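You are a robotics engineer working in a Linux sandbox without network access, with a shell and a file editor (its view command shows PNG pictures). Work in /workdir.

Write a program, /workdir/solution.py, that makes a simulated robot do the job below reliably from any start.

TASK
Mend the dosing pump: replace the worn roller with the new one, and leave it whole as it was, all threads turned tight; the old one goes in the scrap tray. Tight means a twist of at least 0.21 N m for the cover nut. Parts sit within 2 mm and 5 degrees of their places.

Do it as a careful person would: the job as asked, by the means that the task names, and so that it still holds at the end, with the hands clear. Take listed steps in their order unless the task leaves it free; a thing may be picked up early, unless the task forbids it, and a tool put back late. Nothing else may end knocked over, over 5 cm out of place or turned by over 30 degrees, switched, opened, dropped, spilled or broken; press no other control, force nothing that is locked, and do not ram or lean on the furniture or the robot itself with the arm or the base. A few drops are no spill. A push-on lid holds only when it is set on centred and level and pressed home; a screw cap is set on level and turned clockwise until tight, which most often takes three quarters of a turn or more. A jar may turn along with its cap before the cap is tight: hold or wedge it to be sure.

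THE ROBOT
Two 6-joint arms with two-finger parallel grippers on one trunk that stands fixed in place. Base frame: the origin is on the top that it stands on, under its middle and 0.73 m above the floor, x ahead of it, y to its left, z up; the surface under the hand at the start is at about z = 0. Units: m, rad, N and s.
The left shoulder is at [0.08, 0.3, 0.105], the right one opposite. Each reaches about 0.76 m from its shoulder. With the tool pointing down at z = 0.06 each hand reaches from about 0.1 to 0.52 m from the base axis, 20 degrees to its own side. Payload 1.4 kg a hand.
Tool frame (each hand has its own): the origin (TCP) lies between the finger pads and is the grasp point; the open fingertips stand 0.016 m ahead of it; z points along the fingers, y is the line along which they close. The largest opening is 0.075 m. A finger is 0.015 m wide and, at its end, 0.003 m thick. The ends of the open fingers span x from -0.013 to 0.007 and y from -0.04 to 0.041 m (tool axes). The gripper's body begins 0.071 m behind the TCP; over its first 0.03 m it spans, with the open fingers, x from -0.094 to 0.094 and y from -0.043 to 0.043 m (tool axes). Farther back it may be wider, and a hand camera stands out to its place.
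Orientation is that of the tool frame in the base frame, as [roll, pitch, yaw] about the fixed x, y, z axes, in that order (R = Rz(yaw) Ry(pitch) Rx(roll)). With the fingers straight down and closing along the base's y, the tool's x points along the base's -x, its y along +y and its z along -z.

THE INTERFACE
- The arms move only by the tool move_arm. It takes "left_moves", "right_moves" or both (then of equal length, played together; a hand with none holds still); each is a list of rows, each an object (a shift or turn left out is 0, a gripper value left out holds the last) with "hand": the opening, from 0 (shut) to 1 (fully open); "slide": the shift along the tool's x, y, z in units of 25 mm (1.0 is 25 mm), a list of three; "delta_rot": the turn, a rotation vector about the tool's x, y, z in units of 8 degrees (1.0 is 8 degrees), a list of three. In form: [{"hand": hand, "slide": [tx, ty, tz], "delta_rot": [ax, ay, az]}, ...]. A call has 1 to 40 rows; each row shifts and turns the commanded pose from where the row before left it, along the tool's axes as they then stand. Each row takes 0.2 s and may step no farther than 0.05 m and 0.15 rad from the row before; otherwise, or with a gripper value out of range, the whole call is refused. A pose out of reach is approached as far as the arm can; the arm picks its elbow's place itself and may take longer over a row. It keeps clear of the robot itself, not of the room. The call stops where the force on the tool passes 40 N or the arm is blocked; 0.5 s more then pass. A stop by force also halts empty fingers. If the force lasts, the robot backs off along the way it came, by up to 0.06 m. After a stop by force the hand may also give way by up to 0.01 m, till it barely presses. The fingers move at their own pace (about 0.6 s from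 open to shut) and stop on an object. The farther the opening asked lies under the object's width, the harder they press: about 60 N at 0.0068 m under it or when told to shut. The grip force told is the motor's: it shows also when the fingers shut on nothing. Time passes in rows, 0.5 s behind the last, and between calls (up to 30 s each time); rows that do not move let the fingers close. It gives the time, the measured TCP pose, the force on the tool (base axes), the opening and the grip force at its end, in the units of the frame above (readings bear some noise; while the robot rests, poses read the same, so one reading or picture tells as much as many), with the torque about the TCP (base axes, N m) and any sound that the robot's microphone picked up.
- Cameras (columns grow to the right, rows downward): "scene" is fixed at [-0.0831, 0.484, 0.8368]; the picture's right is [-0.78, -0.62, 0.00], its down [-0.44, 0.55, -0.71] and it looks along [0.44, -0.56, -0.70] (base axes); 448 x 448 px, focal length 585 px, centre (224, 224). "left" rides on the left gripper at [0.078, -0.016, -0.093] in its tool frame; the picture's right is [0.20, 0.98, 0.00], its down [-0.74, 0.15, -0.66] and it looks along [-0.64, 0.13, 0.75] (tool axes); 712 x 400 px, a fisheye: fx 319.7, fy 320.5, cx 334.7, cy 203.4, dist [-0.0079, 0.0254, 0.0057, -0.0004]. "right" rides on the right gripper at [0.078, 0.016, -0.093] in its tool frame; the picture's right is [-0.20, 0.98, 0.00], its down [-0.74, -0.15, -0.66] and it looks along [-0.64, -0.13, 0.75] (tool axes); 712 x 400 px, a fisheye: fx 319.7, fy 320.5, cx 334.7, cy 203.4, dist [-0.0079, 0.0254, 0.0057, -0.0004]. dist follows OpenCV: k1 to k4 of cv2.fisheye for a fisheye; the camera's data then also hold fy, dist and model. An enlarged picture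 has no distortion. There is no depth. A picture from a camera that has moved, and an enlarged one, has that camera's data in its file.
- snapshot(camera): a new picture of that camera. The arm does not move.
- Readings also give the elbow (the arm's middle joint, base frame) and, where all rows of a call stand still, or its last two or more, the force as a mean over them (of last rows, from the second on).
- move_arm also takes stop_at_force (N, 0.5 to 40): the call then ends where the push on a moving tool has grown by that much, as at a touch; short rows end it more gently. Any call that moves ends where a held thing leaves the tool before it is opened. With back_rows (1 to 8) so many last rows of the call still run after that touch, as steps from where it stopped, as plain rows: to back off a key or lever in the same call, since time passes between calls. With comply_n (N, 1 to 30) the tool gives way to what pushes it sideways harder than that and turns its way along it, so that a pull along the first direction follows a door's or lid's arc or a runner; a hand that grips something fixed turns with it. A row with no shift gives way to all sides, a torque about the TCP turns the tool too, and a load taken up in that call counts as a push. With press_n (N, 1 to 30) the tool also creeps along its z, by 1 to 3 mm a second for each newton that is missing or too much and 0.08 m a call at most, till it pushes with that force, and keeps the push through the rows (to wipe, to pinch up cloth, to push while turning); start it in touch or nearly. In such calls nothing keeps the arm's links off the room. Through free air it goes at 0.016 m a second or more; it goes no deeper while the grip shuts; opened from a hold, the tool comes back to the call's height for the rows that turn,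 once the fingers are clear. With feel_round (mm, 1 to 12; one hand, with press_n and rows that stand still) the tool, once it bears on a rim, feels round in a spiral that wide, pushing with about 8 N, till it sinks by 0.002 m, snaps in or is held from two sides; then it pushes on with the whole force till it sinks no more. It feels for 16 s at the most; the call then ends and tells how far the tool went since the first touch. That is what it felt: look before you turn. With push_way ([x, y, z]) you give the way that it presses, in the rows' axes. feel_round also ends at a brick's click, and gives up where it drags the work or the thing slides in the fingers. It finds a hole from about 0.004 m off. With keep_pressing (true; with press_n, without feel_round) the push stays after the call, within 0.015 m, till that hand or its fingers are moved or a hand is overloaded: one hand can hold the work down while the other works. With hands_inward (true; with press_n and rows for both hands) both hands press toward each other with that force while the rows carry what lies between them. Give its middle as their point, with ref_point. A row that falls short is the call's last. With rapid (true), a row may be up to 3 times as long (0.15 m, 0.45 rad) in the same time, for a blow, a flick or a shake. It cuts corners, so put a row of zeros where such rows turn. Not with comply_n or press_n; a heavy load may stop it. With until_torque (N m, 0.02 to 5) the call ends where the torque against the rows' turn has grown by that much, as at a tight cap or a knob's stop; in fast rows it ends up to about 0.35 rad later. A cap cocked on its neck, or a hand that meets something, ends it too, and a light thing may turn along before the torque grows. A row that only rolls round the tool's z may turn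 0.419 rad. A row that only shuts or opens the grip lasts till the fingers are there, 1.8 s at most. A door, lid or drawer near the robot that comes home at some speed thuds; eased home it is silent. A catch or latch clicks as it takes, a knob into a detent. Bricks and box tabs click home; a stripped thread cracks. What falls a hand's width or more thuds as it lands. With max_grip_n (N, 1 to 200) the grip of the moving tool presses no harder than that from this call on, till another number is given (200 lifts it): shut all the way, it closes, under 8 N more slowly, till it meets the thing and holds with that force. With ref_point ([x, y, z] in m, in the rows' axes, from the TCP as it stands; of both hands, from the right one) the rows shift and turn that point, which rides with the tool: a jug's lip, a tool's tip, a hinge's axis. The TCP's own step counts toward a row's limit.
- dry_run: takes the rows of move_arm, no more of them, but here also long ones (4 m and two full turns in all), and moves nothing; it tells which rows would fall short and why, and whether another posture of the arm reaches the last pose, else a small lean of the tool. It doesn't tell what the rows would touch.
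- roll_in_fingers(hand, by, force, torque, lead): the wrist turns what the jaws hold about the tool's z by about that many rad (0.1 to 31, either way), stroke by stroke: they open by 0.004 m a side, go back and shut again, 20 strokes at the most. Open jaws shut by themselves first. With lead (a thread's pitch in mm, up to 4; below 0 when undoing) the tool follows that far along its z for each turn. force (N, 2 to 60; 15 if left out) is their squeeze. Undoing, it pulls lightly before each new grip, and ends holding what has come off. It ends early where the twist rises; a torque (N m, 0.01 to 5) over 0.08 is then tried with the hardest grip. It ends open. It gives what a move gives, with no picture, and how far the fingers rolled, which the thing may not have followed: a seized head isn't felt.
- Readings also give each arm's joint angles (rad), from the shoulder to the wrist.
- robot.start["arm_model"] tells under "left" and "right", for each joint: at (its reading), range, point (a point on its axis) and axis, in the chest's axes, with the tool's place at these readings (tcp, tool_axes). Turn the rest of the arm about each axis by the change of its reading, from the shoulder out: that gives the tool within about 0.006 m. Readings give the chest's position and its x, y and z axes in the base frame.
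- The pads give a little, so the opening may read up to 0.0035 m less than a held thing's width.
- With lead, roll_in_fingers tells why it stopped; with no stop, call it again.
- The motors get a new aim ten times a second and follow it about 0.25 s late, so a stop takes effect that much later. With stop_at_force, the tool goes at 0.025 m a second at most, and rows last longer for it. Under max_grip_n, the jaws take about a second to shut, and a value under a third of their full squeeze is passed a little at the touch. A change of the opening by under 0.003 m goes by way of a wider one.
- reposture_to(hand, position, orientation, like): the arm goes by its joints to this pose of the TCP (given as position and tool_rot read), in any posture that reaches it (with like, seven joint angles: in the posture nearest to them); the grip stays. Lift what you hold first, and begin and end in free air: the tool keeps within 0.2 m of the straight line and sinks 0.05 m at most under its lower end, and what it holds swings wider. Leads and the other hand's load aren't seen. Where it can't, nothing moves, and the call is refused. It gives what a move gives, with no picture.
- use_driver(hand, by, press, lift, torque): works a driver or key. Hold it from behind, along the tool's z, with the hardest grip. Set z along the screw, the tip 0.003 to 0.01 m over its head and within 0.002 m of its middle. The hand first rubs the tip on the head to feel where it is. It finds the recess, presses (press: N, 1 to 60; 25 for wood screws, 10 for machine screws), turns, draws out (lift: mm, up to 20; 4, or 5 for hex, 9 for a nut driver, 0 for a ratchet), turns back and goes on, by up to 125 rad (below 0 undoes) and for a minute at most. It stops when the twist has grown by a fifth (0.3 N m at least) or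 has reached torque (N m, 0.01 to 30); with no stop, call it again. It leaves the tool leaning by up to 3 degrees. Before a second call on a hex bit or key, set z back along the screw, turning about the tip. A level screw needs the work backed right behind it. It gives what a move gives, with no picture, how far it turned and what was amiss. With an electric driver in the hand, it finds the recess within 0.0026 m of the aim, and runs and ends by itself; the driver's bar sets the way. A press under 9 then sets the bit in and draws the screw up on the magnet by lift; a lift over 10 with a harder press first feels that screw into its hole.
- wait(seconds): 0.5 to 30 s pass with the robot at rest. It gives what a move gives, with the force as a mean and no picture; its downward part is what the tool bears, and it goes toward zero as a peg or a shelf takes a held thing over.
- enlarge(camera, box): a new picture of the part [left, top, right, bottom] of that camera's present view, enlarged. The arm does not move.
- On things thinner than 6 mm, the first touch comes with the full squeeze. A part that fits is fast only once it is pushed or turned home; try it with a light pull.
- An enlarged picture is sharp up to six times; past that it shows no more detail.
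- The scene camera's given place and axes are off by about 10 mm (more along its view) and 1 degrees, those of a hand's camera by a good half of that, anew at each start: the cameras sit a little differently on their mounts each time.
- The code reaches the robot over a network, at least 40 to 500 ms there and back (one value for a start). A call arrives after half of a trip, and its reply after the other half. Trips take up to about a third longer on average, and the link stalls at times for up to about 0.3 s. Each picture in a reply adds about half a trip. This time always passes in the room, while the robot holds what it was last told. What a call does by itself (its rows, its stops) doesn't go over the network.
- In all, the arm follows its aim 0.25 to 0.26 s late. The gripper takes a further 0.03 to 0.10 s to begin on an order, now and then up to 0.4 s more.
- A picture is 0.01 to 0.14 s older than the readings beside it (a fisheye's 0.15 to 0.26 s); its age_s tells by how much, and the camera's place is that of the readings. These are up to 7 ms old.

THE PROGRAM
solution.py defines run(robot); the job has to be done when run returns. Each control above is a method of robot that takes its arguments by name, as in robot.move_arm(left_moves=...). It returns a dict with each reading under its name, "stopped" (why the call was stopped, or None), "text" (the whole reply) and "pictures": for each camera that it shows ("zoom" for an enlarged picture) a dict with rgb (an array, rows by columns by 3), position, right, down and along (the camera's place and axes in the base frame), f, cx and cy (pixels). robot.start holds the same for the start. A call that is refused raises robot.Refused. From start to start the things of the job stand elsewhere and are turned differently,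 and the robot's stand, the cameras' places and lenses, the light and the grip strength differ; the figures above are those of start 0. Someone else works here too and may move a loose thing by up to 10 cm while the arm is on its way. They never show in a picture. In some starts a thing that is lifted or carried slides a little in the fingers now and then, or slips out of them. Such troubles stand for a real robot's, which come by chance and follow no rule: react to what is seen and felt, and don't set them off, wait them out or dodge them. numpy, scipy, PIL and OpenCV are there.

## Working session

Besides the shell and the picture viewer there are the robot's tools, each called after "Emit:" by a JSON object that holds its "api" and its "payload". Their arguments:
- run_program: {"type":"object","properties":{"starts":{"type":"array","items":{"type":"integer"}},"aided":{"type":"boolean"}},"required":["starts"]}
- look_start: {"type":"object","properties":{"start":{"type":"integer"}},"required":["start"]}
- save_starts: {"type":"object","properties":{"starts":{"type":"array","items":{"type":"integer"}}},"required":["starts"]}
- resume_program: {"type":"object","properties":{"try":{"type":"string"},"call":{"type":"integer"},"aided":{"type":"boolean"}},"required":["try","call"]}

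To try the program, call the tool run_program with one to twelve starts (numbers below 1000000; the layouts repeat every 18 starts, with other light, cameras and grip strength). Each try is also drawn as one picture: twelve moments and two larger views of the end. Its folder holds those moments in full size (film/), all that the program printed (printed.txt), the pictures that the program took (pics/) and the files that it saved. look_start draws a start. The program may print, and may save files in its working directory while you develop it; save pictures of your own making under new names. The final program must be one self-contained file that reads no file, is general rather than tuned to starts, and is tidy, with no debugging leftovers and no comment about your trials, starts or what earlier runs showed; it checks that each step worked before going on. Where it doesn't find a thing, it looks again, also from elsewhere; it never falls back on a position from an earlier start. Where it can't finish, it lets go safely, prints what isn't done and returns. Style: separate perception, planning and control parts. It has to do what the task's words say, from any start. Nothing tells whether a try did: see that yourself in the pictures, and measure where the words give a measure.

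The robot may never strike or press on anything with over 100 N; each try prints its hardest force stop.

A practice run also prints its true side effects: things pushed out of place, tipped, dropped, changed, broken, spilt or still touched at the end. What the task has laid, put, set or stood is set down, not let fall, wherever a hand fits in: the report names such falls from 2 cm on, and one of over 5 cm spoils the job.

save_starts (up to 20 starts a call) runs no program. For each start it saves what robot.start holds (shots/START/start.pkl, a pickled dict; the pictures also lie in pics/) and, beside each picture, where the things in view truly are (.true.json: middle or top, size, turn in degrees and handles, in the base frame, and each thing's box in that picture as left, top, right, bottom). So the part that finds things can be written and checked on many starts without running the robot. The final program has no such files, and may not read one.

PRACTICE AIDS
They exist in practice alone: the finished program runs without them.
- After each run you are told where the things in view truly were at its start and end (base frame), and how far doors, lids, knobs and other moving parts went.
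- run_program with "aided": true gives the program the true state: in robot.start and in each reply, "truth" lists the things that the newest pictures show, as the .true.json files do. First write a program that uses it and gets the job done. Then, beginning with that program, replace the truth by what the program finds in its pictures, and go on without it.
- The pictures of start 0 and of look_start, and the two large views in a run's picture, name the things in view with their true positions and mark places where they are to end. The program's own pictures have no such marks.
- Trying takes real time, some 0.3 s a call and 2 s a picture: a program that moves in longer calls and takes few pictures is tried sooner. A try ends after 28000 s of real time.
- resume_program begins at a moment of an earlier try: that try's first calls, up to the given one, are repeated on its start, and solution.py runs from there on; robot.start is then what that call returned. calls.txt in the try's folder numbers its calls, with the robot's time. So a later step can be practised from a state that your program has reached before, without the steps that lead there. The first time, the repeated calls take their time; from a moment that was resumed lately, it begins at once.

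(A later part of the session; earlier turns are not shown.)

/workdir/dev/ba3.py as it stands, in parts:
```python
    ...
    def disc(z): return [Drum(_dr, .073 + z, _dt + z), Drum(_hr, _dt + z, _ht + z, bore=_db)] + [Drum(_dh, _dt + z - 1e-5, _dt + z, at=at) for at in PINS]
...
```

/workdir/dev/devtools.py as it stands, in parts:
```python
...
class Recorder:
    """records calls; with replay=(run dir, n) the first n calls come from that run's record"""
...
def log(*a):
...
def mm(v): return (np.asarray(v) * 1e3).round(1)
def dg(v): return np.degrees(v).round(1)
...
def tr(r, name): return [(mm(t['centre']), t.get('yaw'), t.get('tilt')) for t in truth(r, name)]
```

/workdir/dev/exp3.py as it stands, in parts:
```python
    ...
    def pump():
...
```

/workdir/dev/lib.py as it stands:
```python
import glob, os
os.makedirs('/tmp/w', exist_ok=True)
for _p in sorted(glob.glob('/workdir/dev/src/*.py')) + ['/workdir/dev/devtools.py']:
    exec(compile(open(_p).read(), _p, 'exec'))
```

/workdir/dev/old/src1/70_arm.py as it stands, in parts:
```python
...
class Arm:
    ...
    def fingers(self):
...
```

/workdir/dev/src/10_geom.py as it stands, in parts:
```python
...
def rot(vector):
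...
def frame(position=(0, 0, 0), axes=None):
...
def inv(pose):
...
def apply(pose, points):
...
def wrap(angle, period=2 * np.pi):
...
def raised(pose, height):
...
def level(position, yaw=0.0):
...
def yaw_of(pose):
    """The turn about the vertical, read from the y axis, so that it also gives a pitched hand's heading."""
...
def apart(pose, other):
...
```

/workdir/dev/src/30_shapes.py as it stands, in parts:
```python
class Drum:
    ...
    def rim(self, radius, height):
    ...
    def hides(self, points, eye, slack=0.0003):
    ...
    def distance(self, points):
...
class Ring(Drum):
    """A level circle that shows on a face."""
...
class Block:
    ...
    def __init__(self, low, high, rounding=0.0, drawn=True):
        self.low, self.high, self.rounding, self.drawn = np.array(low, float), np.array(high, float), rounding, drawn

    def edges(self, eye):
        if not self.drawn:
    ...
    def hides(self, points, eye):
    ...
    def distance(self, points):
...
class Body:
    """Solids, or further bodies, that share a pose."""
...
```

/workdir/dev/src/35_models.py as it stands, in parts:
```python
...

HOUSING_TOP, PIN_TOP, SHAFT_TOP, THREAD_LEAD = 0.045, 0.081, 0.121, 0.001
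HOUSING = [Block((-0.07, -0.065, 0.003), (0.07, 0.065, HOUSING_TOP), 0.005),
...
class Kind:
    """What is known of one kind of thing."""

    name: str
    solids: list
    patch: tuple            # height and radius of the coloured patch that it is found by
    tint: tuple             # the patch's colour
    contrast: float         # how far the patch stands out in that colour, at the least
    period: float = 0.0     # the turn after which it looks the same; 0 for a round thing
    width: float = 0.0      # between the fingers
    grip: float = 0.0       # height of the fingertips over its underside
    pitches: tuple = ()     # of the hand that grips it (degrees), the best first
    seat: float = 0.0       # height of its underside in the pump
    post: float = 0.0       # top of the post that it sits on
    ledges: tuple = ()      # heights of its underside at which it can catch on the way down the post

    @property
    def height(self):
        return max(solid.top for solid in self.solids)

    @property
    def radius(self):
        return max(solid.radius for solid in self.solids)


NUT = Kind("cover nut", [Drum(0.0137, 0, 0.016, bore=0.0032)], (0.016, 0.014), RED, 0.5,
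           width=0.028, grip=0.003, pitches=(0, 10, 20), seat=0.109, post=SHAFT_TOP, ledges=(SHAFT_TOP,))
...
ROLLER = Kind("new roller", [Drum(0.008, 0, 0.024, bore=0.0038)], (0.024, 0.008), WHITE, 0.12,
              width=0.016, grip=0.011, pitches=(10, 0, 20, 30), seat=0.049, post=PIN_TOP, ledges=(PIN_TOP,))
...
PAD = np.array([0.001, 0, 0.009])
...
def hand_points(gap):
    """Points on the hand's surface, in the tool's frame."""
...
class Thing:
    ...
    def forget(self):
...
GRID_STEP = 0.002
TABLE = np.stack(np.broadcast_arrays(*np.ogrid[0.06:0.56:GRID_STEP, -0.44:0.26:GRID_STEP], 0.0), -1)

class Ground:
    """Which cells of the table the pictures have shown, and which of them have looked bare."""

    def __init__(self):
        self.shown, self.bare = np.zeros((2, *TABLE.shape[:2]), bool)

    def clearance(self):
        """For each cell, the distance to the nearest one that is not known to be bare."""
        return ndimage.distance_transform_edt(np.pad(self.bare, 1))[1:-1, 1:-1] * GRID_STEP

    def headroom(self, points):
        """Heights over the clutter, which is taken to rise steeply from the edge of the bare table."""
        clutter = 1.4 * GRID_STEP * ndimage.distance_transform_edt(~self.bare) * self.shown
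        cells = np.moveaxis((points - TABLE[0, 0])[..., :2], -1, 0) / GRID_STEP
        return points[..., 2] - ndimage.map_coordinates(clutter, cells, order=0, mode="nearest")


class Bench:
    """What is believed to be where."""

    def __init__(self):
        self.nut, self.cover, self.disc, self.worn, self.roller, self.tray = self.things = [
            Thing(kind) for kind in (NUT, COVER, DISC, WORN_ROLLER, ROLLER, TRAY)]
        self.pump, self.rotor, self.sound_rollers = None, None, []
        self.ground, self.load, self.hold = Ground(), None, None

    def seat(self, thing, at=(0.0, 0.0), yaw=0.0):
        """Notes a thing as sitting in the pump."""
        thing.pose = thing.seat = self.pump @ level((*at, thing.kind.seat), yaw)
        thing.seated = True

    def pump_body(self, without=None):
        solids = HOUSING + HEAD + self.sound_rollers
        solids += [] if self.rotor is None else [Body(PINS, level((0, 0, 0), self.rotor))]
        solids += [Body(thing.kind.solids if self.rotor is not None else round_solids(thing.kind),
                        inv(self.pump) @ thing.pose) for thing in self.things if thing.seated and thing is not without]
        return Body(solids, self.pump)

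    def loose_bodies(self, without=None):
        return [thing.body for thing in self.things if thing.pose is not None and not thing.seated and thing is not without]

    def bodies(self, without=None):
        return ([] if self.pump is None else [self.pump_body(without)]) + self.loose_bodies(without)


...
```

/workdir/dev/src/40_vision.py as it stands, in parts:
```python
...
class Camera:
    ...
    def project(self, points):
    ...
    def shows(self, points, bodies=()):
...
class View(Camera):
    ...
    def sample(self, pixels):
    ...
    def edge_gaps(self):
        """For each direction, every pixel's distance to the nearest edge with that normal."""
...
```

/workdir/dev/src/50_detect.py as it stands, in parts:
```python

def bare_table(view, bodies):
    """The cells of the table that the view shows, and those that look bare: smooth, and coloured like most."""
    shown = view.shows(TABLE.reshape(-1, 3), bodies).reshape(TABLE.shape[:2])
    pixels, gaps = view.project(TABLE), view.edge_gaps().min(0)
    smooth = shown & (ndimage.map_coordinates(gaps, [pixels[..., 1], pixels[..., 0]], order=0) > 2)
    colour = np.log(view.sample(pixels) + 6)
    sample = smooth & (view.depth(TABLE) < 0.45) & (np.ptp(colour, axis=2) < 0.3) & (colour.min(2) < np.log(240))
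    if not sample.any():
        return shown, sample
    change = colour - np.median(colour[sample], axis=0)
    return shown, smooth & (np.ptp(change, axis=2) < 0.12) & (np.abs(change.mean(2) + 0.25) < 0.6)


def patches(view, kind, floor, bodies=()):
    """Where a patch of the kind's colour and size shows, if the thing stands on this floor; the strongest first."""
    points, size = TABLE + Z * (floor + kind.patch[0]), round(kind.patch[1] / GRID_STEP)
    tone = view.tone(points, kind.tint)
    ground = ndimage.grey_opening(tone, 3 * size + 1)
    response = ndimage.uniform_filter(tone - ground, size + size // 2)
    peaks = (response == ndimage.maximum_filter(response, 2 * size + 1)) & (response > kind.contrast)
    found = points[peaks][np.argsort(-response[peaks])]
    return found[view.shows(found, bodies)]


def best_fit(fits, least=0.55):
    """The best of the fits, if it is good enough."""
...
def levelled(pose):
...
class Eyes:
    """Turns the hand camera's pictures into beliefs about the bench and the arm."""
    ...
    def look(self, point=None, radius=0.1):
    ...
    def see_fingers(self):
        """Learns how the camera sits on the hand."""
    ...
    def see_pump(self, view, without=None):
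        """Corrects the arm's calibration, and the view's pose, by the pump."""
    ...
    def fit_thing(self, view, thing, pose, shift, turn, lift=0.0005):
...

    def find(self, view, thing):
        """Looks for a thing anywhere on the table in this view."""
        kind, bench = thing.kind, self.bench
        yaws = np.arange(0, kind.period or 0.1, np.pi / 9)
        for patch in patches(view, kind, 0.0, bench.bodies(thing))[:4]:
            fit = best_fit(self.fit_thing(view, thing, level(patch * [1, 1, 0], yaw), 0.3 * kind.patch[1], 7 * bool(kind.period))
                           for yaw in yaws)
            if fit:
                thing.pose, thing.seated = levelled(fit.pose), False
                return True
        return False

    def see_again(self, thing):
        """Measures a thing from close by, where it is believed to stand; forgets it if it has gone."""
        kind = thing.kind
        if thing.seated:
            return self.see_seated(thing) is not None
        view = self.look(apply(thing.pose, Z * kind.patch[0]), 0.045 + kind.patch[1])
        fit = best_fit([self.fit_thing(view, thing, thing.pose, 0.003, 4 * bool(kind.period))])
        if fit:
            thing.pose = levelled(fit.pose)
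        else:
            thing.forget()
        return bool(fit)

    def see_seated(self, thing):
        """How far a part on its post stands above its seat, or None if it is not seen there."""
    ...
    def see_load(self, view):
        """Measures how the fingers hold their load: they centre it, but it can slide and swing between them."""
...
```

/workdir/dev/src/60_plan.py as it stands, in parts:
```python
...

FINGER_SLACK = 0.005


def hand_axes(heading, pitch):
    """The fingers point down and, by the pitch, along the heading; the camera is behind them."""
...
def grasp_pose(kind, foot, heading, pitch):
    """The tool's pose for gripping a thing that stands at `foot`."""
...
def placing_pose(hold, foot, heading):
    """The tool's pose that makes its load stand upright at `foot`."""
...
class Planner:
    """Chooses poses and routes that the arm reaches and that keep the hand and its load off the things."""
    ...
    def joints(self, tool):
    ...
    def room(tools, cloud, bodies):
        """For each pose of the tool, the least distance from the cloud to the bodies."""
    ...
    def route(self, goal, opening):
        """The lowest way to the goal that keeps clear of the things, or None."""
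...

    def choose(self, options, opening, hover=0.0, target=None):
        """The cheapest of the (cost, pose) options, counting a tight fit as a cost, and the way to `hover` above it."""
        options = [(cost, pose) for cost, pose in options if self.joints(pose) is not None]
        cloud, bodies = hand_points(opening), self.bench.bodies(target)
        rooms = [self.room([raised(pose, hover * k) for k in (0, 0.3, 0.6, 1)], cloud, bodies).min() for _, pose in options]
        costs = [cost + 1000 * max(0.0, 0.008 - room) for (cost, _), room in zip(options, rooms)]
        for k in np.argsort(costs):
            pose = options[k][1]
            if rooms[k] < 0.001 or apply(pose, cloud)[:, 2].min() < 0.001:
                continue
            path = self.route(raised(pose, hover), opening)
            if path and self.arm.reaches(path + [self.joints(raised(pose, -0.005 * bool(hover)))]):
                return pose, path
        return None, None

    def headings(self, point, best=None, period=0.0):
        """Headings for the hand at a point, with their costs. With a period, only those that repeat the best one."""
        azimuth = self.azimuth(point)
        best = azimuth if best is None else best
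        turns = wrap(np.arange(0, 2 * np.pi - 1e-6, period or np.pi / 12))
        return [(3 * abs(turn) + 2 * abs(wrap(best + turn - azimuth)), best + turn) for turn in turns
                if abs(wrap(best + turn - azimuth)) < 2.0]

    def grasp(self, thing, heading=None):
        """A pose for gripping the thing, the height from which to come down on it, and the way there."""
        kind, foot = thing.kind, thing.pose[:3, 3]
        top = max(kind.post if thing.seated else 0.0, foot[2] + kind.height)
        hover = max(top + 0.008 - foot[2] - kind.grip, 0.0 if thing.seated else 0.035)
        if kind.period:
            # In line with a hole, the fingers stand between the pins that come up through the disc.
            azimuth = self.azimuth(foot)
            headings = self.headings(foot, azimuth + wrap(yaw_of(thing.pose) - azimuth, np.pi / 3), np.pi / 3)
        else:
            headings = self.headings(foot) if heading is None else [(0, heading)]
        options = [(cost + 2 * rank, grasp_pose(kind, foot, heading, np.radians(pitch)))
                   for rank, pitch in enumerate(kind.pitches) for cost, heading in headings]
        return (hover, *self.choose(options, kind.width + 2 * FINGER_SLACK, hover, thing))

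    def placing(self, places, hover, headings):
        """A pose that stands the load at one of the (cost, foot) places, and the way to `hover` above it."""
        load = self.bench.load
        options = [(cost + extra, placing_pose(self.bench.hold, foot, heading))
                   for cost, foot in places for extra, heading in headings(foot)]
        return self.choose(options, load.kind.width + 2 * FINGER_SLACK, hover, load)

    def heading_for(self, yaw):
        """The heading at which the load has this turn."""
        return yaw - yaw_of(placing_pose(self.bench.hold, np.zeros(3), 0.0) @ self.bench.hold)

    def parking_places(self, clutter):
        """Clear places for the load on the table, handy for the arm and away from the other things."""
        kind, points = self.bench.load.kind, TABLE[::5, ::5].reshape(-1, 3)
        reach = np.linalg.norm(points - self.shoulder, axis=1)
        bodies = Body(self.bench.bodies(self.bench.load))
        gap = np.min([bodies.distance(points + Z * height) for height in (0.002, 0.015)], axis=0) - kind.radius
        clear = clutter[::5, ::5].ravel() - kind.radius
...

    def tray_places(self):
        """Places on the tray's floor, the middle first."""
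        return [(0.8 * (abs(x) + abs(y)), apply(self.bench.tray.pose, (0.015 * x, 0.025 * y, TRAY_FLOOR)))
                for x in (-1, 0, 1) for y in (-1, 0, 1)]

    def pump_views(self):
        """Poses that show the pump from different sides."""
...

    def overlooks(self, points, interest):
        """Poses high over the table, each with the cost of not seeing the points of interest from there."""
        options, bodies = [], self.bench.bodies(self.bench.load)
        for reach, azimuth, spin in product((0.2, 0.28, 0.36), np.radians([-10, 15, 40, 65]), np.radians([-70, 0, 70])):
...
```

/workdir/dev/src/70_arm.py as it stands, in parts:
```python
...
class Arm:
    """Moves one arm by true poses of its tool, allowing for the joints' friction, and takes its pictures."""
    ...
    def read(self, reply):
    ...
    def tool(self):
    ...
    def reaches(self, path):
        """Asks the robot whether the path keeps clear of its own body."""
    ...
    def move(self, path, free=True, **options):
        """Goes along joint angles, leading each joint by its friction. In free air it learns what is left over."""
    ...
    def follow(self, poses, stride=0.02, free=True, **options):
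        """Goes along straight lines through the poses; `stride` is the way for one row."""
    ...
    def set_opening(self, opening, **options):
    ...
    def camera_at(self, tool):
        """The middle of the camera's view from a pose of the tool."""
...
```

View /workdir/dev/a.png

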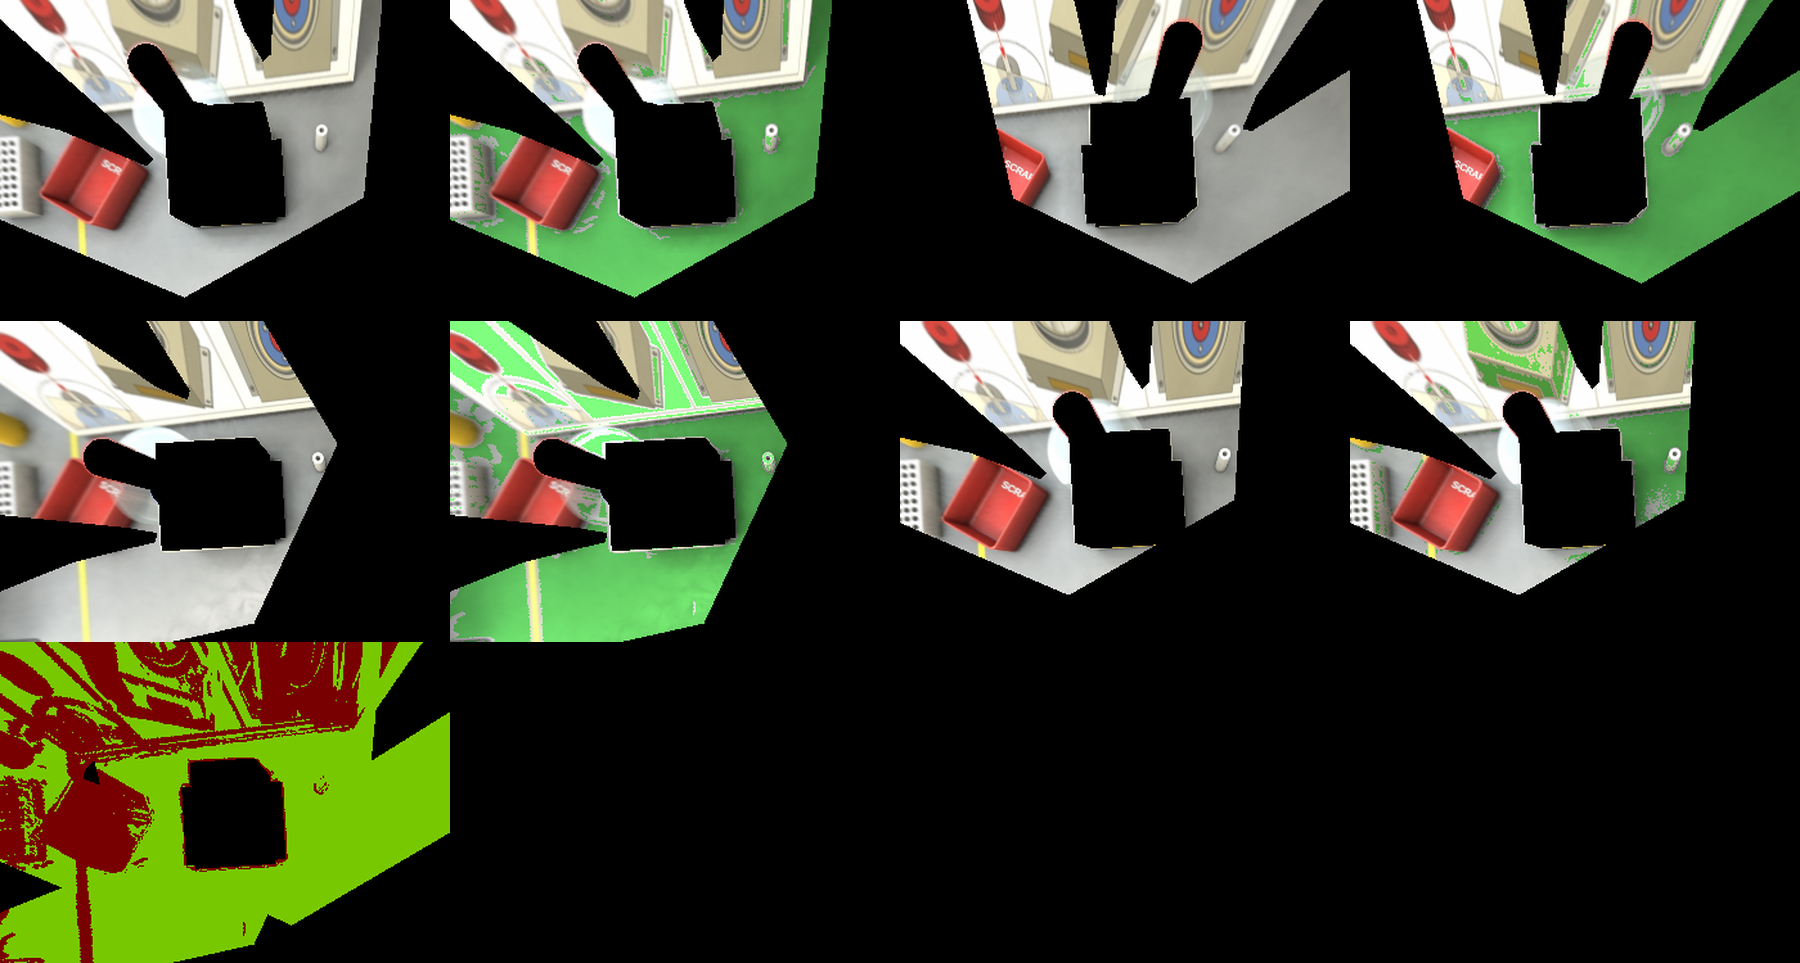

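```bash
cd /workdir/dev && cat > sub.py <<'E'
def sub(path, old, new):
    path='/workdir/dev/src/'+path
    s=open(path).read(); assert s.count(old)==1,(path,old,s.count(old)); open(path,'w').write(s.replace(old,new))
def between(path, a, b, new):
    path='/workdir/dev/src/'+path
    s=open(path).read(); assert s.count(a)==1,(path,a,s.count(a)); i=s.index(a); j=s.index(b,i+1) if b else len(s)
    open(path,'w').write(s[:i]+new+s[j:])
E
python3 - <<'E'
from sub import *
between('35_models.py','class Ground:','class Bench:','''class Ground:
    """How often the pictures have shown each cell of the table, and how often it looked bare."""

    def __init__(self):
        self.shown, self.looked_bare = np.zeros((2, *TABLE.shape[:2]), int)

    @property
    def bare(self):
        return ndimage.uniform_filter(1.0 * (2 * self.looked_bare > self.shown), 5) > 0.5

    def clearance(self):
        """For each cell, the distance to the nearest one that is not known to be bare."""
        return ndimage.distance_transform_edt(np.pad(self.bare, 1))[1:-1, 1:-1] * GRID_STEP

    def headroom(self, points):
        """Heights over the clutter, which is taken to rise steeply from the edge of the bare table."""
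        clutter = 1.4 * GRID_STEP * ndimage.distance_transform_edt(~self.bare) * (self.shown > 0)
        return points[..., 2] - on_table(clutter, points)


''')
sub('35_models.py','''class Ground:''','''def on_table(values, points):
    """The values of the table's cells under the points."""
    cells = np.moveaxis((points - TABLE[0, 0])[..., :2], -1, 0) / GRID_STEP
    return ndimage.map_coordinates(values, cells, order=0, mode="nearest")


class Ground:''')
sub('35_models.py','''    @property
    def height(self):
        return max(solid.top for solid in self.solids)

    @property
    def radius(self):
        return max(solid.radius for solid in self.solids)
''','''    @property
    def height(self):
        return max(solid.top for solid in self.solids)

    @property
    def radius(self):
        return max(solid.radius for solid in self.solids)
''')
sub('30_shapes.py','''        self.low, self.high, self.rounding, self.drawn = np.array(low, float), np.array(high, float), rounding, drawn
''','''        self.low, self.high, self.rounding, self.drawn = np.array(low, float), np.array(high, float), rounding, drawn
        self.top, self.radius = self.high[2], np.hypot(*self.high[:2])
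''')
between('50_detect.py','def bare_table','def patches','''def bare_table(view, bodies):
    """The cells of the table that the view shows, and those that look bare: smooth, grey and lit like most."""
    shown = view.shows(TABLE.reshape(-1, 3), bodies).reshape(TABLE.shape[:2])
    pixels = view.project(TABLE)
    gaps = ndimage.map_coordinates(view.edge_gaps().min(0), [pixels[..., 1], pixels[..., 0]], order=0)
    colour = np.log(view.sample(pixels) + 6)
    grey = shown & (gaps > 2) & (np.ptp(colour, axis=2) < 0.3) & (colour.max(2) < np.log(250))
    near = grey & (view.depth(TABLE) < 0.45)
    if not near.any():
        return shown, near
    change = colour - np.median(colour[near], axis=0)
    return shown, grey & (np.ptp(change, axis=2) < 0.11) & (np.abs(change.mean(2) + 0.25) < 0.58)


''')
between('50_detect.py','    def find(self, view, thing):','    def see_again','''    def see_ground(self, view):
        shown, bare = bare_table(view, self.bench.bodies())
        self.bench.ground.shown += shown
        self.bench.ground.looked_bare += bare

    def find(self, view, thing):
        """Looks in this view for a thing that stands free on the bare table."""
        kind, bodies = thing.kind, self.bench.bodies(thing)
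        shown, bare = bare_table(view, bodies)
        surround = np.vstack([Ring(0, 0).rim(kind.radius + gap, 0)[0] for gap in (0.006, 0.012, 0.02)])
        candidates = []
        for foot in patches(view, kind, 0.0, bodies) * [1, 1, 0]:
            around = foot + surround
            around = around[on_table(shown, around) & ~Body(kind.solids, frame(foot)).hides(around, view.eye)]
            free = on_table(bare, around).sum() / (len(around) + 0.1 * len(surround))
            if free > 0.35 and all(np.linalg.norm(foot - place) > 0.012 for place in thing.missed_at):
                candidates.append((free, foot))
        turn = 7 * bool(kind.period)
        fit = best_fit((self.fit_thing(view, thing, level(foot, yaw), 0.4 * kind.patch[1], turn)
                        for _, foot in sorted(candidates, key=lambda candidate: -candidate[0])[:4]
                        for yaw in np.arange(0, kind.period or 0.1, np.pi / 9)), 0.62)
        if fit:
            thing.pose, thing.seated = levelled(fit.pose), False
        return bool(fit)

''')
sub('50_detect.py','''        else:
            thing.forget()
        return bool(fit)''','''        else:
            thing.missed_at.append(thing.pose[:3, 3])
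            thing.forget()
        return bool(fit)''')

between('60_plan.py','    def choose(self','    def headings','''    def choose(self, options, opening, hover=0.0, target=None):
        """The cheapest of the (cost, pose) options, counting a tight fit as a cost, and the way to `hover` above it."""
        options = [(cost, pose) for cost, pose in options if self.joints(pose) is not None]
        if not options:
            raise Setback("the place is out of reach")
        cloud, bodies = hand_points(opening), self.bench.bodies(target)
        rooms = np.array([self.room([raised(pose, hover * k) for k in (0, 0.3, 0.6, 1)], cloud, bodies).min()
                          for _, pose in options])
        headroom = self.bench.ground.headroom(np.array([apply(pose, cloud[cloud[:, 2] < -0.05]) for _, pose in options]))
        costs = [cost for cost, _ in options] + 1000 * np.maximum(0.008 - rooms, 0) + 200 * np.maximum(0.02 - headroom.min(1), 0)
        for k in np.argsort(costs):
            pose = options[k][1]
            if rooms[k] < 0.001 or apply(pose, cloud)[:, 2].min() < 0.001:
                continue
            path = self.route(raised(pose, hover), opening)
            if path and self.arm.reaches(path + [self.joints(raised(pose, -0.005 * bool(hover)))]):
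                return pose, path
        raise Setback("there is no clear way for the hand")

''')
between('60_plan.py','    def headings','    def tray_places','''    def headings(self, point, best=None, period=0.0):
        """Headings for the hand at a point, with their costs. With a period, only those that repeat the best one."""
        azimuth = self.azimuth(point)
        best = azimuth if best is None else best
        turns = wrap(np.arange(0, 2 * np.pi - 1e-6, period or np.pi / 12))
        return [(3 * abs(turn) + 2 * abs(wrap(best + turn - azimuth)), best + turn) for turn in turns
                if abs(wrap(best + turn - azimuth)) < 2.0]

    def grasp(self, thing, angles=None):
        """The height from which to come down on a thing, a pose for gripping it, and the way there."""
        kind, foot = thing.kind, thing.pose[:3, 3]
        top = max(kind.post if thing.seated else 0.0, foot[2] + kind.height)
        hover = max(top + 0.008 - foot[2] - kind.grip, 0.0 if thing.seated else 0.03)
        best = self.azimuth(foot)
        if kind.period:
            # In line with a hole, the fingers stand between the pins that come up through the disc.
            best += wrap(yaw_of(thing.pose) - best, kind.period / 2)
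        options = [(0, *angles)] if angles else [
            (cost + 2 * rank, heading, np.radians(pitch))
            for rank, pitch in enumerate(kind.pitches) for cost, heading in self.headings(foot, best, kind.period / 2)]
        options = [(cost, grasp_pose(kind, foot, heading, pitch)) for cost, heading, pitch in options]
        if thing.seated and not angles:
            options = [(cost, pose) for cost, pose in options
                       if self.joints(raised(pose, kind.post + POST_CLEARANCE - foot[2])) is not None]
        return (hover, *self.choose(options, kind.width + 2 * FINGER_SLACK, hover, thing))

    def stroke(self):
        """The pitch and the headings, in the order that undoes it, for the longest stroke round the nut."""
        seat = self.bench.nut.seat[:3, 3]
        for half, pitch in product(np.radians([100, 80, 60, 40]), np.radians([0, 5, 10, 15])):
            headings = self.azimuth(seat) + np.linspace(-half, half, int(half / 0.06))
            poses = [grasp_pose(NUT, seat + 0.011 * Z, heading, pitch) for heading in headings]
            if all(self.joints(pose) is not None for pose in [*poses, raised(poses[0], 0.012), raised(poses[-1], 0.012)]):
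                return pitch, headings
        raise Setback("the nut is out of reach")

    def placing(self, places, hover, yaw=None):
        """A pose that stands the load at one of the (cost, foot) places, and the way to `hover` above it."""
        load, hold = self.bench.load, self.bench.hold
        best = None if yaw is None else yaw - yaw_of(placing_pose(hold, np.zeros(3), 0.0) @ hold)
        options = [(cost + extra, placing_pose(hold, foot, heading)) for cost, foot in places
                   for extra, heading in self.headings(foot, best, 0.0 if yaw is None else load.kind.period)]
        return self.choose(options, load.kind.width + 2 * FINGER_SLACK, hover, load)

    def parking_places(self):
        """Clear places for the load on the table, handy for the arm and away from the other things."""
        kind, points = self.bench.load.kind, TABLE[::5, ::5].reshape(-1, 3)
        reach = np.linalg.norm(points - self.shoulder, axis=1)
        bodies = Body(self.bench.bodies(self.bench.load))
        gap = np.min([bodies.distance(points + Z * height) for height in (0.002, 0.015)], axis=0) - kind.radius
        clear = on_table(self.bench.ground.clearance(), points) - kind.radius
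        costs = (20 * np.linalg.norm(points - self.bench.pump[:3, 3], axis=1) + 150 * np.maximum(0.06 - gap, 0)
                 + 150 * np.maximum(0.04 - clear, 0) + 150 * np.maximum(np.abs(reach - 0.3) - 0.05, 0))
        costs[(gap < 0.015) | (clear < 0.008)] = np.inf
        places = []
        for k in np.argsort(costs):
            if len(places) == 5 or costs[k] == np.inf:
                break
            if all(np.linalg.norm(points[k] - other) > 0.035 for _, other in places):
                places.append((costs[k], points[k]))
        return places

''')
between('60_plan.py','    def overlooks',None,'''    def overlook(self, points, interest):
        """The way to a pose high over the table that shows the most of the points of interest from near by."""
        options, bodies = [], self.bench.bodies(self.bench.load)
        for reach, azimuth, spin in product((0.2, 0.27, 0.34), np.radians([-10, 15, 40, 65]), np.radians([-70, 0, 70])):
            pose = frame(self.shoulder + rot(Z * azimuth) @ (reach, 0, 0.185),
                         hand_axes(azimuth, np.radians(18)) @ rot(-Z * spin))
            camera = self.arm.camera_at(pose)
            nearness = np.minimum(0.25 / np.linalg.norm(points - camera.eye, axis=1), 1) ** 2
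            options.append((-100 * (interest * nearness)[camera.shows(points, bodies)].sum() / interest.sum(), pose))
        return self.choose(options, self.arm.opening, target=self.bench.load)[1]
''')
sub('60_plan.py','''FINGER_SLACK = 0.005
''','''FINGER_SLACK, POST_CLEARANCE = 0.005, 0.005


class Setback(Exception):
    """A step did not go as planned. The beliefs are up to date, so it can be tried again."""
''')
E
cat > src/80_skills.py <<'E'


class Hand:
    """The skills of the working hand. Each looks before it touches, and checks what came of it."""

    def __init__(self, arm, bench):
        self.arm, self.bench, self.eyes, self.planner = arm, bench, Eyes(arm, bench), Planner(arm, bench)

    # ----- moving

    def check(self):
        arm, load = self.arm, self.bench.load
        if load and arm.gap < load.kind.width - 0.006:
            self.let_go().forget()
            raise Setback(f"the {load.kind.name} slipped out of the fingers")
        if arm.stopped:
            raise Setback(f"the arm stopped: {arm.stopped}")

    def travel(self, path):
        self.arm.move(path)
        self.check()

    def glide(self, pose, free=True):
        self.arm.follow([pose], 0.006, free)
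        self.check()

    def settle(self, pose, point=PAD):
        self.arm.settle(pose, point)
        self.check()

    @property
    def load_pose(self):
        return self.arm.tool @ self.bench.hold

    def let_go(self):
        """Notes that the load is no longer in the hand."""
        load, self.bench.load = self.bench.load, None
        load.pose = levelled(self.load_pose)
        return load

    # ----- looking round

    def views(self, place, height, width):
        """Pictures from one overlook after another, the surroundings of a place first."""
        points = TABLE[::8, ::8].reshape(-1, 3)
        interest = np.exp(-(np.linalg.norm((points - place)[:, :2], axis=1) / width) ** 2) + 1e-3
        points = points + height * Z
        if not self.bench.load:
            self.arm.opening = Arm.FULL_OPENING
        for _ in range(8):
            self.travel(self.planner.overlook(points, interest))
            view = self.eyes.look()
            yield view
            interest[view.shows(points, self.bench.bodies())] *= 0.1

    def take_in(self, view):
        """Learns all that a wide view tells of the pump, the table and the things that are missing."""
        self.eyes.see_pump(view)
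        for thing in self.bench.things:
            if thing.pose is None and (thing.last_place is not None or thing in (self.bench.roller, self.bench.tray)):
                self.eyes.find(view, thing)
        self.eyes.see_ground(view)

    def search(self, thing):
        if thing.pose is not None:
            return
        place = self.bench.pump[:3, 3] if thing.last_place is None else thing.last_place
        for view in self.views(place, thing.kind.patch[0], 0.2 if thing.last_place is None else 0.1):
            self.take_in(view)
            if thing.pose is not None:
                return
        thing.missed_at.clear()
        raise Setback(f"the {thing.kind.name} was not found")

    # ----- taking

    def grip(self, thing, angles=None):
        """Shuts the fingers on a thing, measuring it afresh from above and from between the fingers."""
        self.search(thing)
        hover, pose, path = self.planner.grasp(thing, angles)
        self.arm.opening = thing.kind.width + 2 * FINGER_SLACK
        self.travel(path)
        for height in (hover, 0.0):
            before = thing.pose
            if not self.eyes.see_again(thing) or apart(before, thing.pose) > 0.015:
                self.glide(raised(pose, hover))
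                raise Setback(f"the {thing.kind.name} is not where it was")
            pose = thing.pose @ inv(before) @ pose
            self.settle(raised(pose, height))
            if height:
                self.glide(pose)
        self.shut(thing, hover)

    def shut(self, thing, hover):
        arm, kind = self.arm, thing.kind
        arm.set_opening(0.0)
        if not -0.005 < arm.gap - kind.width < 0.002:
            arm.set_opening(max(arm.gap, kind.width) + 2 * FINGER_SLACK)
            self.glide(raised(arm.tool, hover))
            raise Setback(f"the fingers missed the {kind.name}")
        self.bench.load, self.bench.hold = thing, inv(arm.tool) @ thing.pose
        self.bench.hold[1, 3] = 0.0

    def lift(self):
        """Draws the load straight up, clear of its post or the table."""
        load = self.bench.load
        height = load.kind.post + POST_CLEARANCE if load.seated else load.pose[2, 3] + 0.025
        load.seated = False
        self.glide(raised(self.arm.tool, height - self.load_pose[2, 3]), free=False)
        self.measure_load()

    def measure_load(self, near_pump=False):
        kind = self.bench.load.kind
        middle = apply(self.load_pose, Z * kind.height / 2)
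        view = self.eyes.look(middle - 0.015 * Z * near_pump, kind.radius + (0.045 if near_pump else 0.025))
        if near_pump:
            self.eyes.see_pump(view)
        return self.eyes.see_load(view)

    def pick_up(self, thing):
        if self.bench.load is not thing:
            self.grip(thing)
            self.lift()

    # ----- putting

    def press(self, pose, depth):
        """Aims the load `depth` below a pose; tells how far above that pose it has come to rest."""
        self.glide(raised(pose, -depth) @ inv(self.bench.hold), free=False)
        return self.load_pose[2, 3] - pose[2, 3]

    def release(self, top):
        """Eases off, opens, and lifts the fingertips over this height."""
        arm = self.arm
        arm.follow([arm.tool], free=False)
        load = self.let_go()
        arm.set_opening(load.kind.width + 2 * FINGER_SLACK)
        self.glide(raised(arm.tool, top + 0.008 - load.pose[2, 3] - load.kind.grip))

    def go_over(self, places, hover, yaw=None):
        """Carries the load to `hover` above one of the places; gives the pose that it is to have there."""
        pose, path = self.planner.placing(places, hover, yaw)
        self.travel(path)
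        return levelled(pose @ self.bench.hold)

    def set_down(self, place):
        """Lowers the load till it stands, lets go, and looks at it."""
        load = self.bench.load
        self.measure_load()
        self.glide(raised(place, 0.008) @ inv(self.bench.hold))
        for depth in (0.004, 0.008, 0.012):
            if self.press(place, depth) > 0.0025 - depth:
                break
        self.release(place[2, 3] + load.kind.height + 0.015)
        load.pose = frame(np.r_[load.pose[:2, 3], place[2, 3]], load.pose[:3, :3])
        return self.eyes.see_again(load)

    def thread_on(self, yaw=None):
        """Lowers the load over its post, ledge by ledge; gives the pose of its seat."""
        load, kind = self.bench.load, self.bench.load.kind
        seat = self.go_over([(0, load.seat[:3, 3])], kind.post + POST_CLEARANCE - kind.seat, yaw)
        if yaw is not None and kind.period:
            seat = level(seat[:3, 3], yaw_of(seat) + wrap(yaw - yaw_of(seat), kind.period))
        for ledge in kind.ledges:
            pose = raised(seat, ledge - kind.seat)
            for shift in ((0, 0), (0, 0), (1, 0), (-1, 0), (0, 1), (0, -1)):
                aim = frame(rot(Z * yaw_of(self.arm.tool)) @ (*shift, 0) * 0.0015) @ pose
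                self.glide(raised(aim, 0.004) @ inv(self.bench.hold), free=ledge == kind.post)
                self.measure_load(near_pump=True)
                self.settle(raised(aim, 0.003) @ inv(self.bench.hold), self.bench.hold[:3, 3])
                if self.press(aim, 0.006) < -0.003:
                    break
            else:
                self.glide(raised(seat, kind.post + POST_CLEARANCE - kind.seat) @ inv(self.bench.hold), free=False)
                raise Setback(f"the {kind.name} does not go on")
        return seat

    def fit(self, thing):
        """Puts a part on its seat in the pump."""
        kind = thing.kind
        seat = self.thread_on(None if kind is ROLLER else yaw_of(thing.seat))
        self.press(seat, 0.004)
        self.release(kind.post)
        thing.pose, thing.seated = seat, True
        height = self.eyes.see_seated(thing)
        if height is None or height > 0.0018:
            thing.pose = raised(seat, height or 0.0)
            raise Setback(f"the {kind.name} is not down on its seat")

    # ----- the nut

    def swing(self, pitch, headings, bias=0.0, **options):
        """Turns the hand round the nut through the headings, aimed `bias` above its grip."""
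        foot = self.bench.nut.pose[:3, 3] + bias * Z
        return self.arm.follow([grasp_pose(NUT, foot, heading, pitch) for heading in headings], **options)

    def regrip(self, pitch, headings):
        """Opens, swings back through the headings, and shuts on the nut again."""
        nut = self.bench.nut
        self.bench.load = None
        self.swing(pitch, headings[:1], free=False)
        self.arm.set_opening(NUT.width + 2 * FINGER_SLACK)
        self.swing(pitch, headings[1:])
        self.check()
        self.settle(grasp_pose(NUT, nut.pose[:3, 3], headings[-1], pitch))
        self.shut(nut, 0.02)

    def follow_thread(self, turn):
        nut = self.bench.nut
        height = nut.pose[2, 3] - NUT.seat + THREAD_LEAD * turn / (2 * np.pi)
        nut.pose = raised(nut.seat, np.clip(height, 0.0, THREAD_LENGTH))

    def unscrew(self):
        """Undoes the nut stroke by stroke, pulling lightly, till it comes up with the hand."""
        arm, nut = self.arm, self.bench.nut
        pitch, headings = self.planner.stroke()
        self.grip(nut, (headings[0], pitch))
        for _ in range(int(2.5 * THREAD_LENGTH / THREAD_LEAD * 2 * np.pi / np.ptp(headings))):
            self.follow_thread(np.ptp(headings))
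            self.swing(pitch, headings, 0.0025, free=False)
            self.check()
            before = arm.tool[2, 3]
            self.swing(pitch, headings[-1:], 0.009, free=False)
            self.check()
            if arm.tool[2, 3] - before > 0.0035:
                return self.lift()
            self.regrip(pitch, headings[::-1])
        raise Setback("the nut does not come off")
E
python3 - <<'E'
from sub import *
sub('35_models.py','HOUSING_TOP, PIN_TOP, SHAFT_TOP, THREAD_LEAD = 0.045, 0.081, 0.121, 0.001','HOUSING_TOP, PIN_TOP, SHAFT_TOP = 0.045, 0.081, 0.121\nTHREAD_LEAD, THREAD_LENGTH = 0.001, 0.006')
E
cat > src/90_job.py <<'E'


# ======================================================================================
# The job
# ======================================================================================


class Repair:
    """The steps of the repair. Each can be begun again after a setback."""

    TRIES = 8

    def __init__(self, robot):
        self.arm, self.bench = Arm(robot, "right"), Bench()
        self.hand = Hand(self.arm, self.bench)
        self.eyes, self.planner = self.hand.eyes, self.hand.planner

    def find_pump(self):
        hand, arm = self.hand, self.arm
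        arm.follow([frame(arm.tool[:3, 3] + (-0.13, 0, 0.02), hand_axes(0, 0.25))])
        fingers_seen = self.eyes.see_fingers()
        for view in hand.views(np.array([0.3, -0.1, 0.0]), 0.06, 0.12):
            if self.eyes.find_pump(view):
                hand.take_in(view)
                break
        else:
            raise Setback("the pump was not found")
        if not (fingers_seen or self.eyes.see_fingers()):
            raise Setback("the hand's camera does not show the fingers")

    def survey(self):
        hand, bench = self.hand, self.bench
        for pose in self.planner.pump_views():
            path = self.planner.route(pose, self.arm.opening)
            if path:
                hand.travel(path)
                hand.take_in(self.eyes.look())
        hand.search(bench.roller)
        hand.search(bench.tray)
E
cat > exp5.py <<'E'
def run(robot):
    robot = Recorder(robot); job = Repair(robot); b = job.bench; cal = job.arm.calibration
    try:
        job.find_pump(); log('pump', len(robot.calls), mm(b.pump[:3, 3]), dg(yaw_of(b.pump)), tr(robot.start, 'cover nut'))
        job.survey()
    except Setback as e: log('SETBACK', e)
    for t in (b.roller, b.tray):
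        log(t.kind.name, t.pose is not None and (mm(apply(inv(cal.base), t.pose[:3, 3])), dg(yaw_of(inv(cal.base) @ t.pose))))
    log(len(robot.calls), mm(cal.state[16:19]), dg(cal.state[19:22]))
    cv2.imwrite('ground.png', np.dstack([b.ground.bare * 0, b.ground.bare * 200, (b.ground.shown > 0) * 120]).astype(np.uint8)[::-1, ::-1])
E
python3 build.py devtools.py exp5.py && cat > t2.py <<'E'
exec(open('/workdir/dev/lib.py').read()); os.chdir('/tmp/w')
robot = Recorder(None, ('011_start20', 999)); a = Arm(robot, 'right'); cal = a.calibration; b = Bench(); h=Hand(a,b); e=h.eyes; p=h.planner
for _ in range(4): robot.dry_run()
a.follow([frame(a.tool[:3, 3] + [-.13, 0, .02], hand_axes(0, .25))]); print(e.see_fingers())
a.move([a.q]); v = e.look(); print(e.find_pump(v))
for T in p.pump_views():
    a.move([a.q]); v = e.look(); b.roller.pose=b.tray.pose=None; h.take_in(v)
    for t in (b.roller, b.tray): print(t.kind.name, t.pose is not None and mm(apply(inv(cal.base), t.pose[:3, 3])))
a.reaches=lambda p:True
print(dg(p.stroke()[0]), dg(np.ptp(p.stroke()[1])))
for t in (b.nut,b.cover,b.roller):
    hv,T,path=p.grasp(t); print(hv,mm(T[:3,3]),dg(yaw_of(T)),len(path))
    b.load=t;b.hold=inv(T)@t.pose; print([(round(c,1),mm(f)) for c,f in p.parking_places()]); b.load=None
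E
time python3 t2.py
```

```text
True
True
new roller [ 334.7 -244.6   -0.2]
scrap tray [273.9  80.8  -0.1]
new roller [ 334.7 -240.8   -0.2]
scrap tray False
new roller [ 337.7 -244.2   -0.6]
scrap tray False
new roller [ 328.2 -179.    -0.5]
scrap tray False
0.0 200.0
0.021000000000000008 [ 276.1 -104.1  127.7] 42.6 7
[(np.float64(3.3), array([130., -60.,   0.])), (np.float64(3.4), array([130., -20.,   0.])), (np.float64(3.7), array([150.,  30.,   0.])), (np.float64(4.2), array([ 310., -310.,    0.])), (np.float64(4.3), array([110.,  10.,   0.]))]
0.030000000000000006 [ 273.8 -106.2  116. ] 42.6 5
[(np.float64(6.1), array([ 300., -340.,    0.])), (np.float64(6.3), array([130.,  30.,   0.])), (np.float64(7.2), array([ 320., -370.,    0.])), (np.float64(9.4), array([130., -10.,   0.])), (np.float64(9.4), array([ 300., -300.,    0.]))]Traceback (most recent call last):
  File "/workdir/dev/t2.py", line 12, in <module>
    hv,T,path=p.grasp(t); print(hv,mm(T[:3,3]),dg(yaw_of(T)),len(path))
              ~~~~~~~^^^
  File "/workdir/dev/src/60_plan.py", line 156, in grasp
    return (hover, *self.choose(options, kind.width + 2 * FINGER_SLACK, hover, thing))
                    ~~~~~~~~~~~^^^^^^^^^^^^^^^^^^^^^^^^^^^^^^^^^^^^^^^^^^^^^^^^^^^^^^
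  File "/workdir/dev/src/60_plan.py", line 130, in choose
    raise Setback("there is no clear way for the hand")
Setback: there is no clear way for the hand

real	0m7.701s
user	0m13.054s
sys	0m0.123s
```

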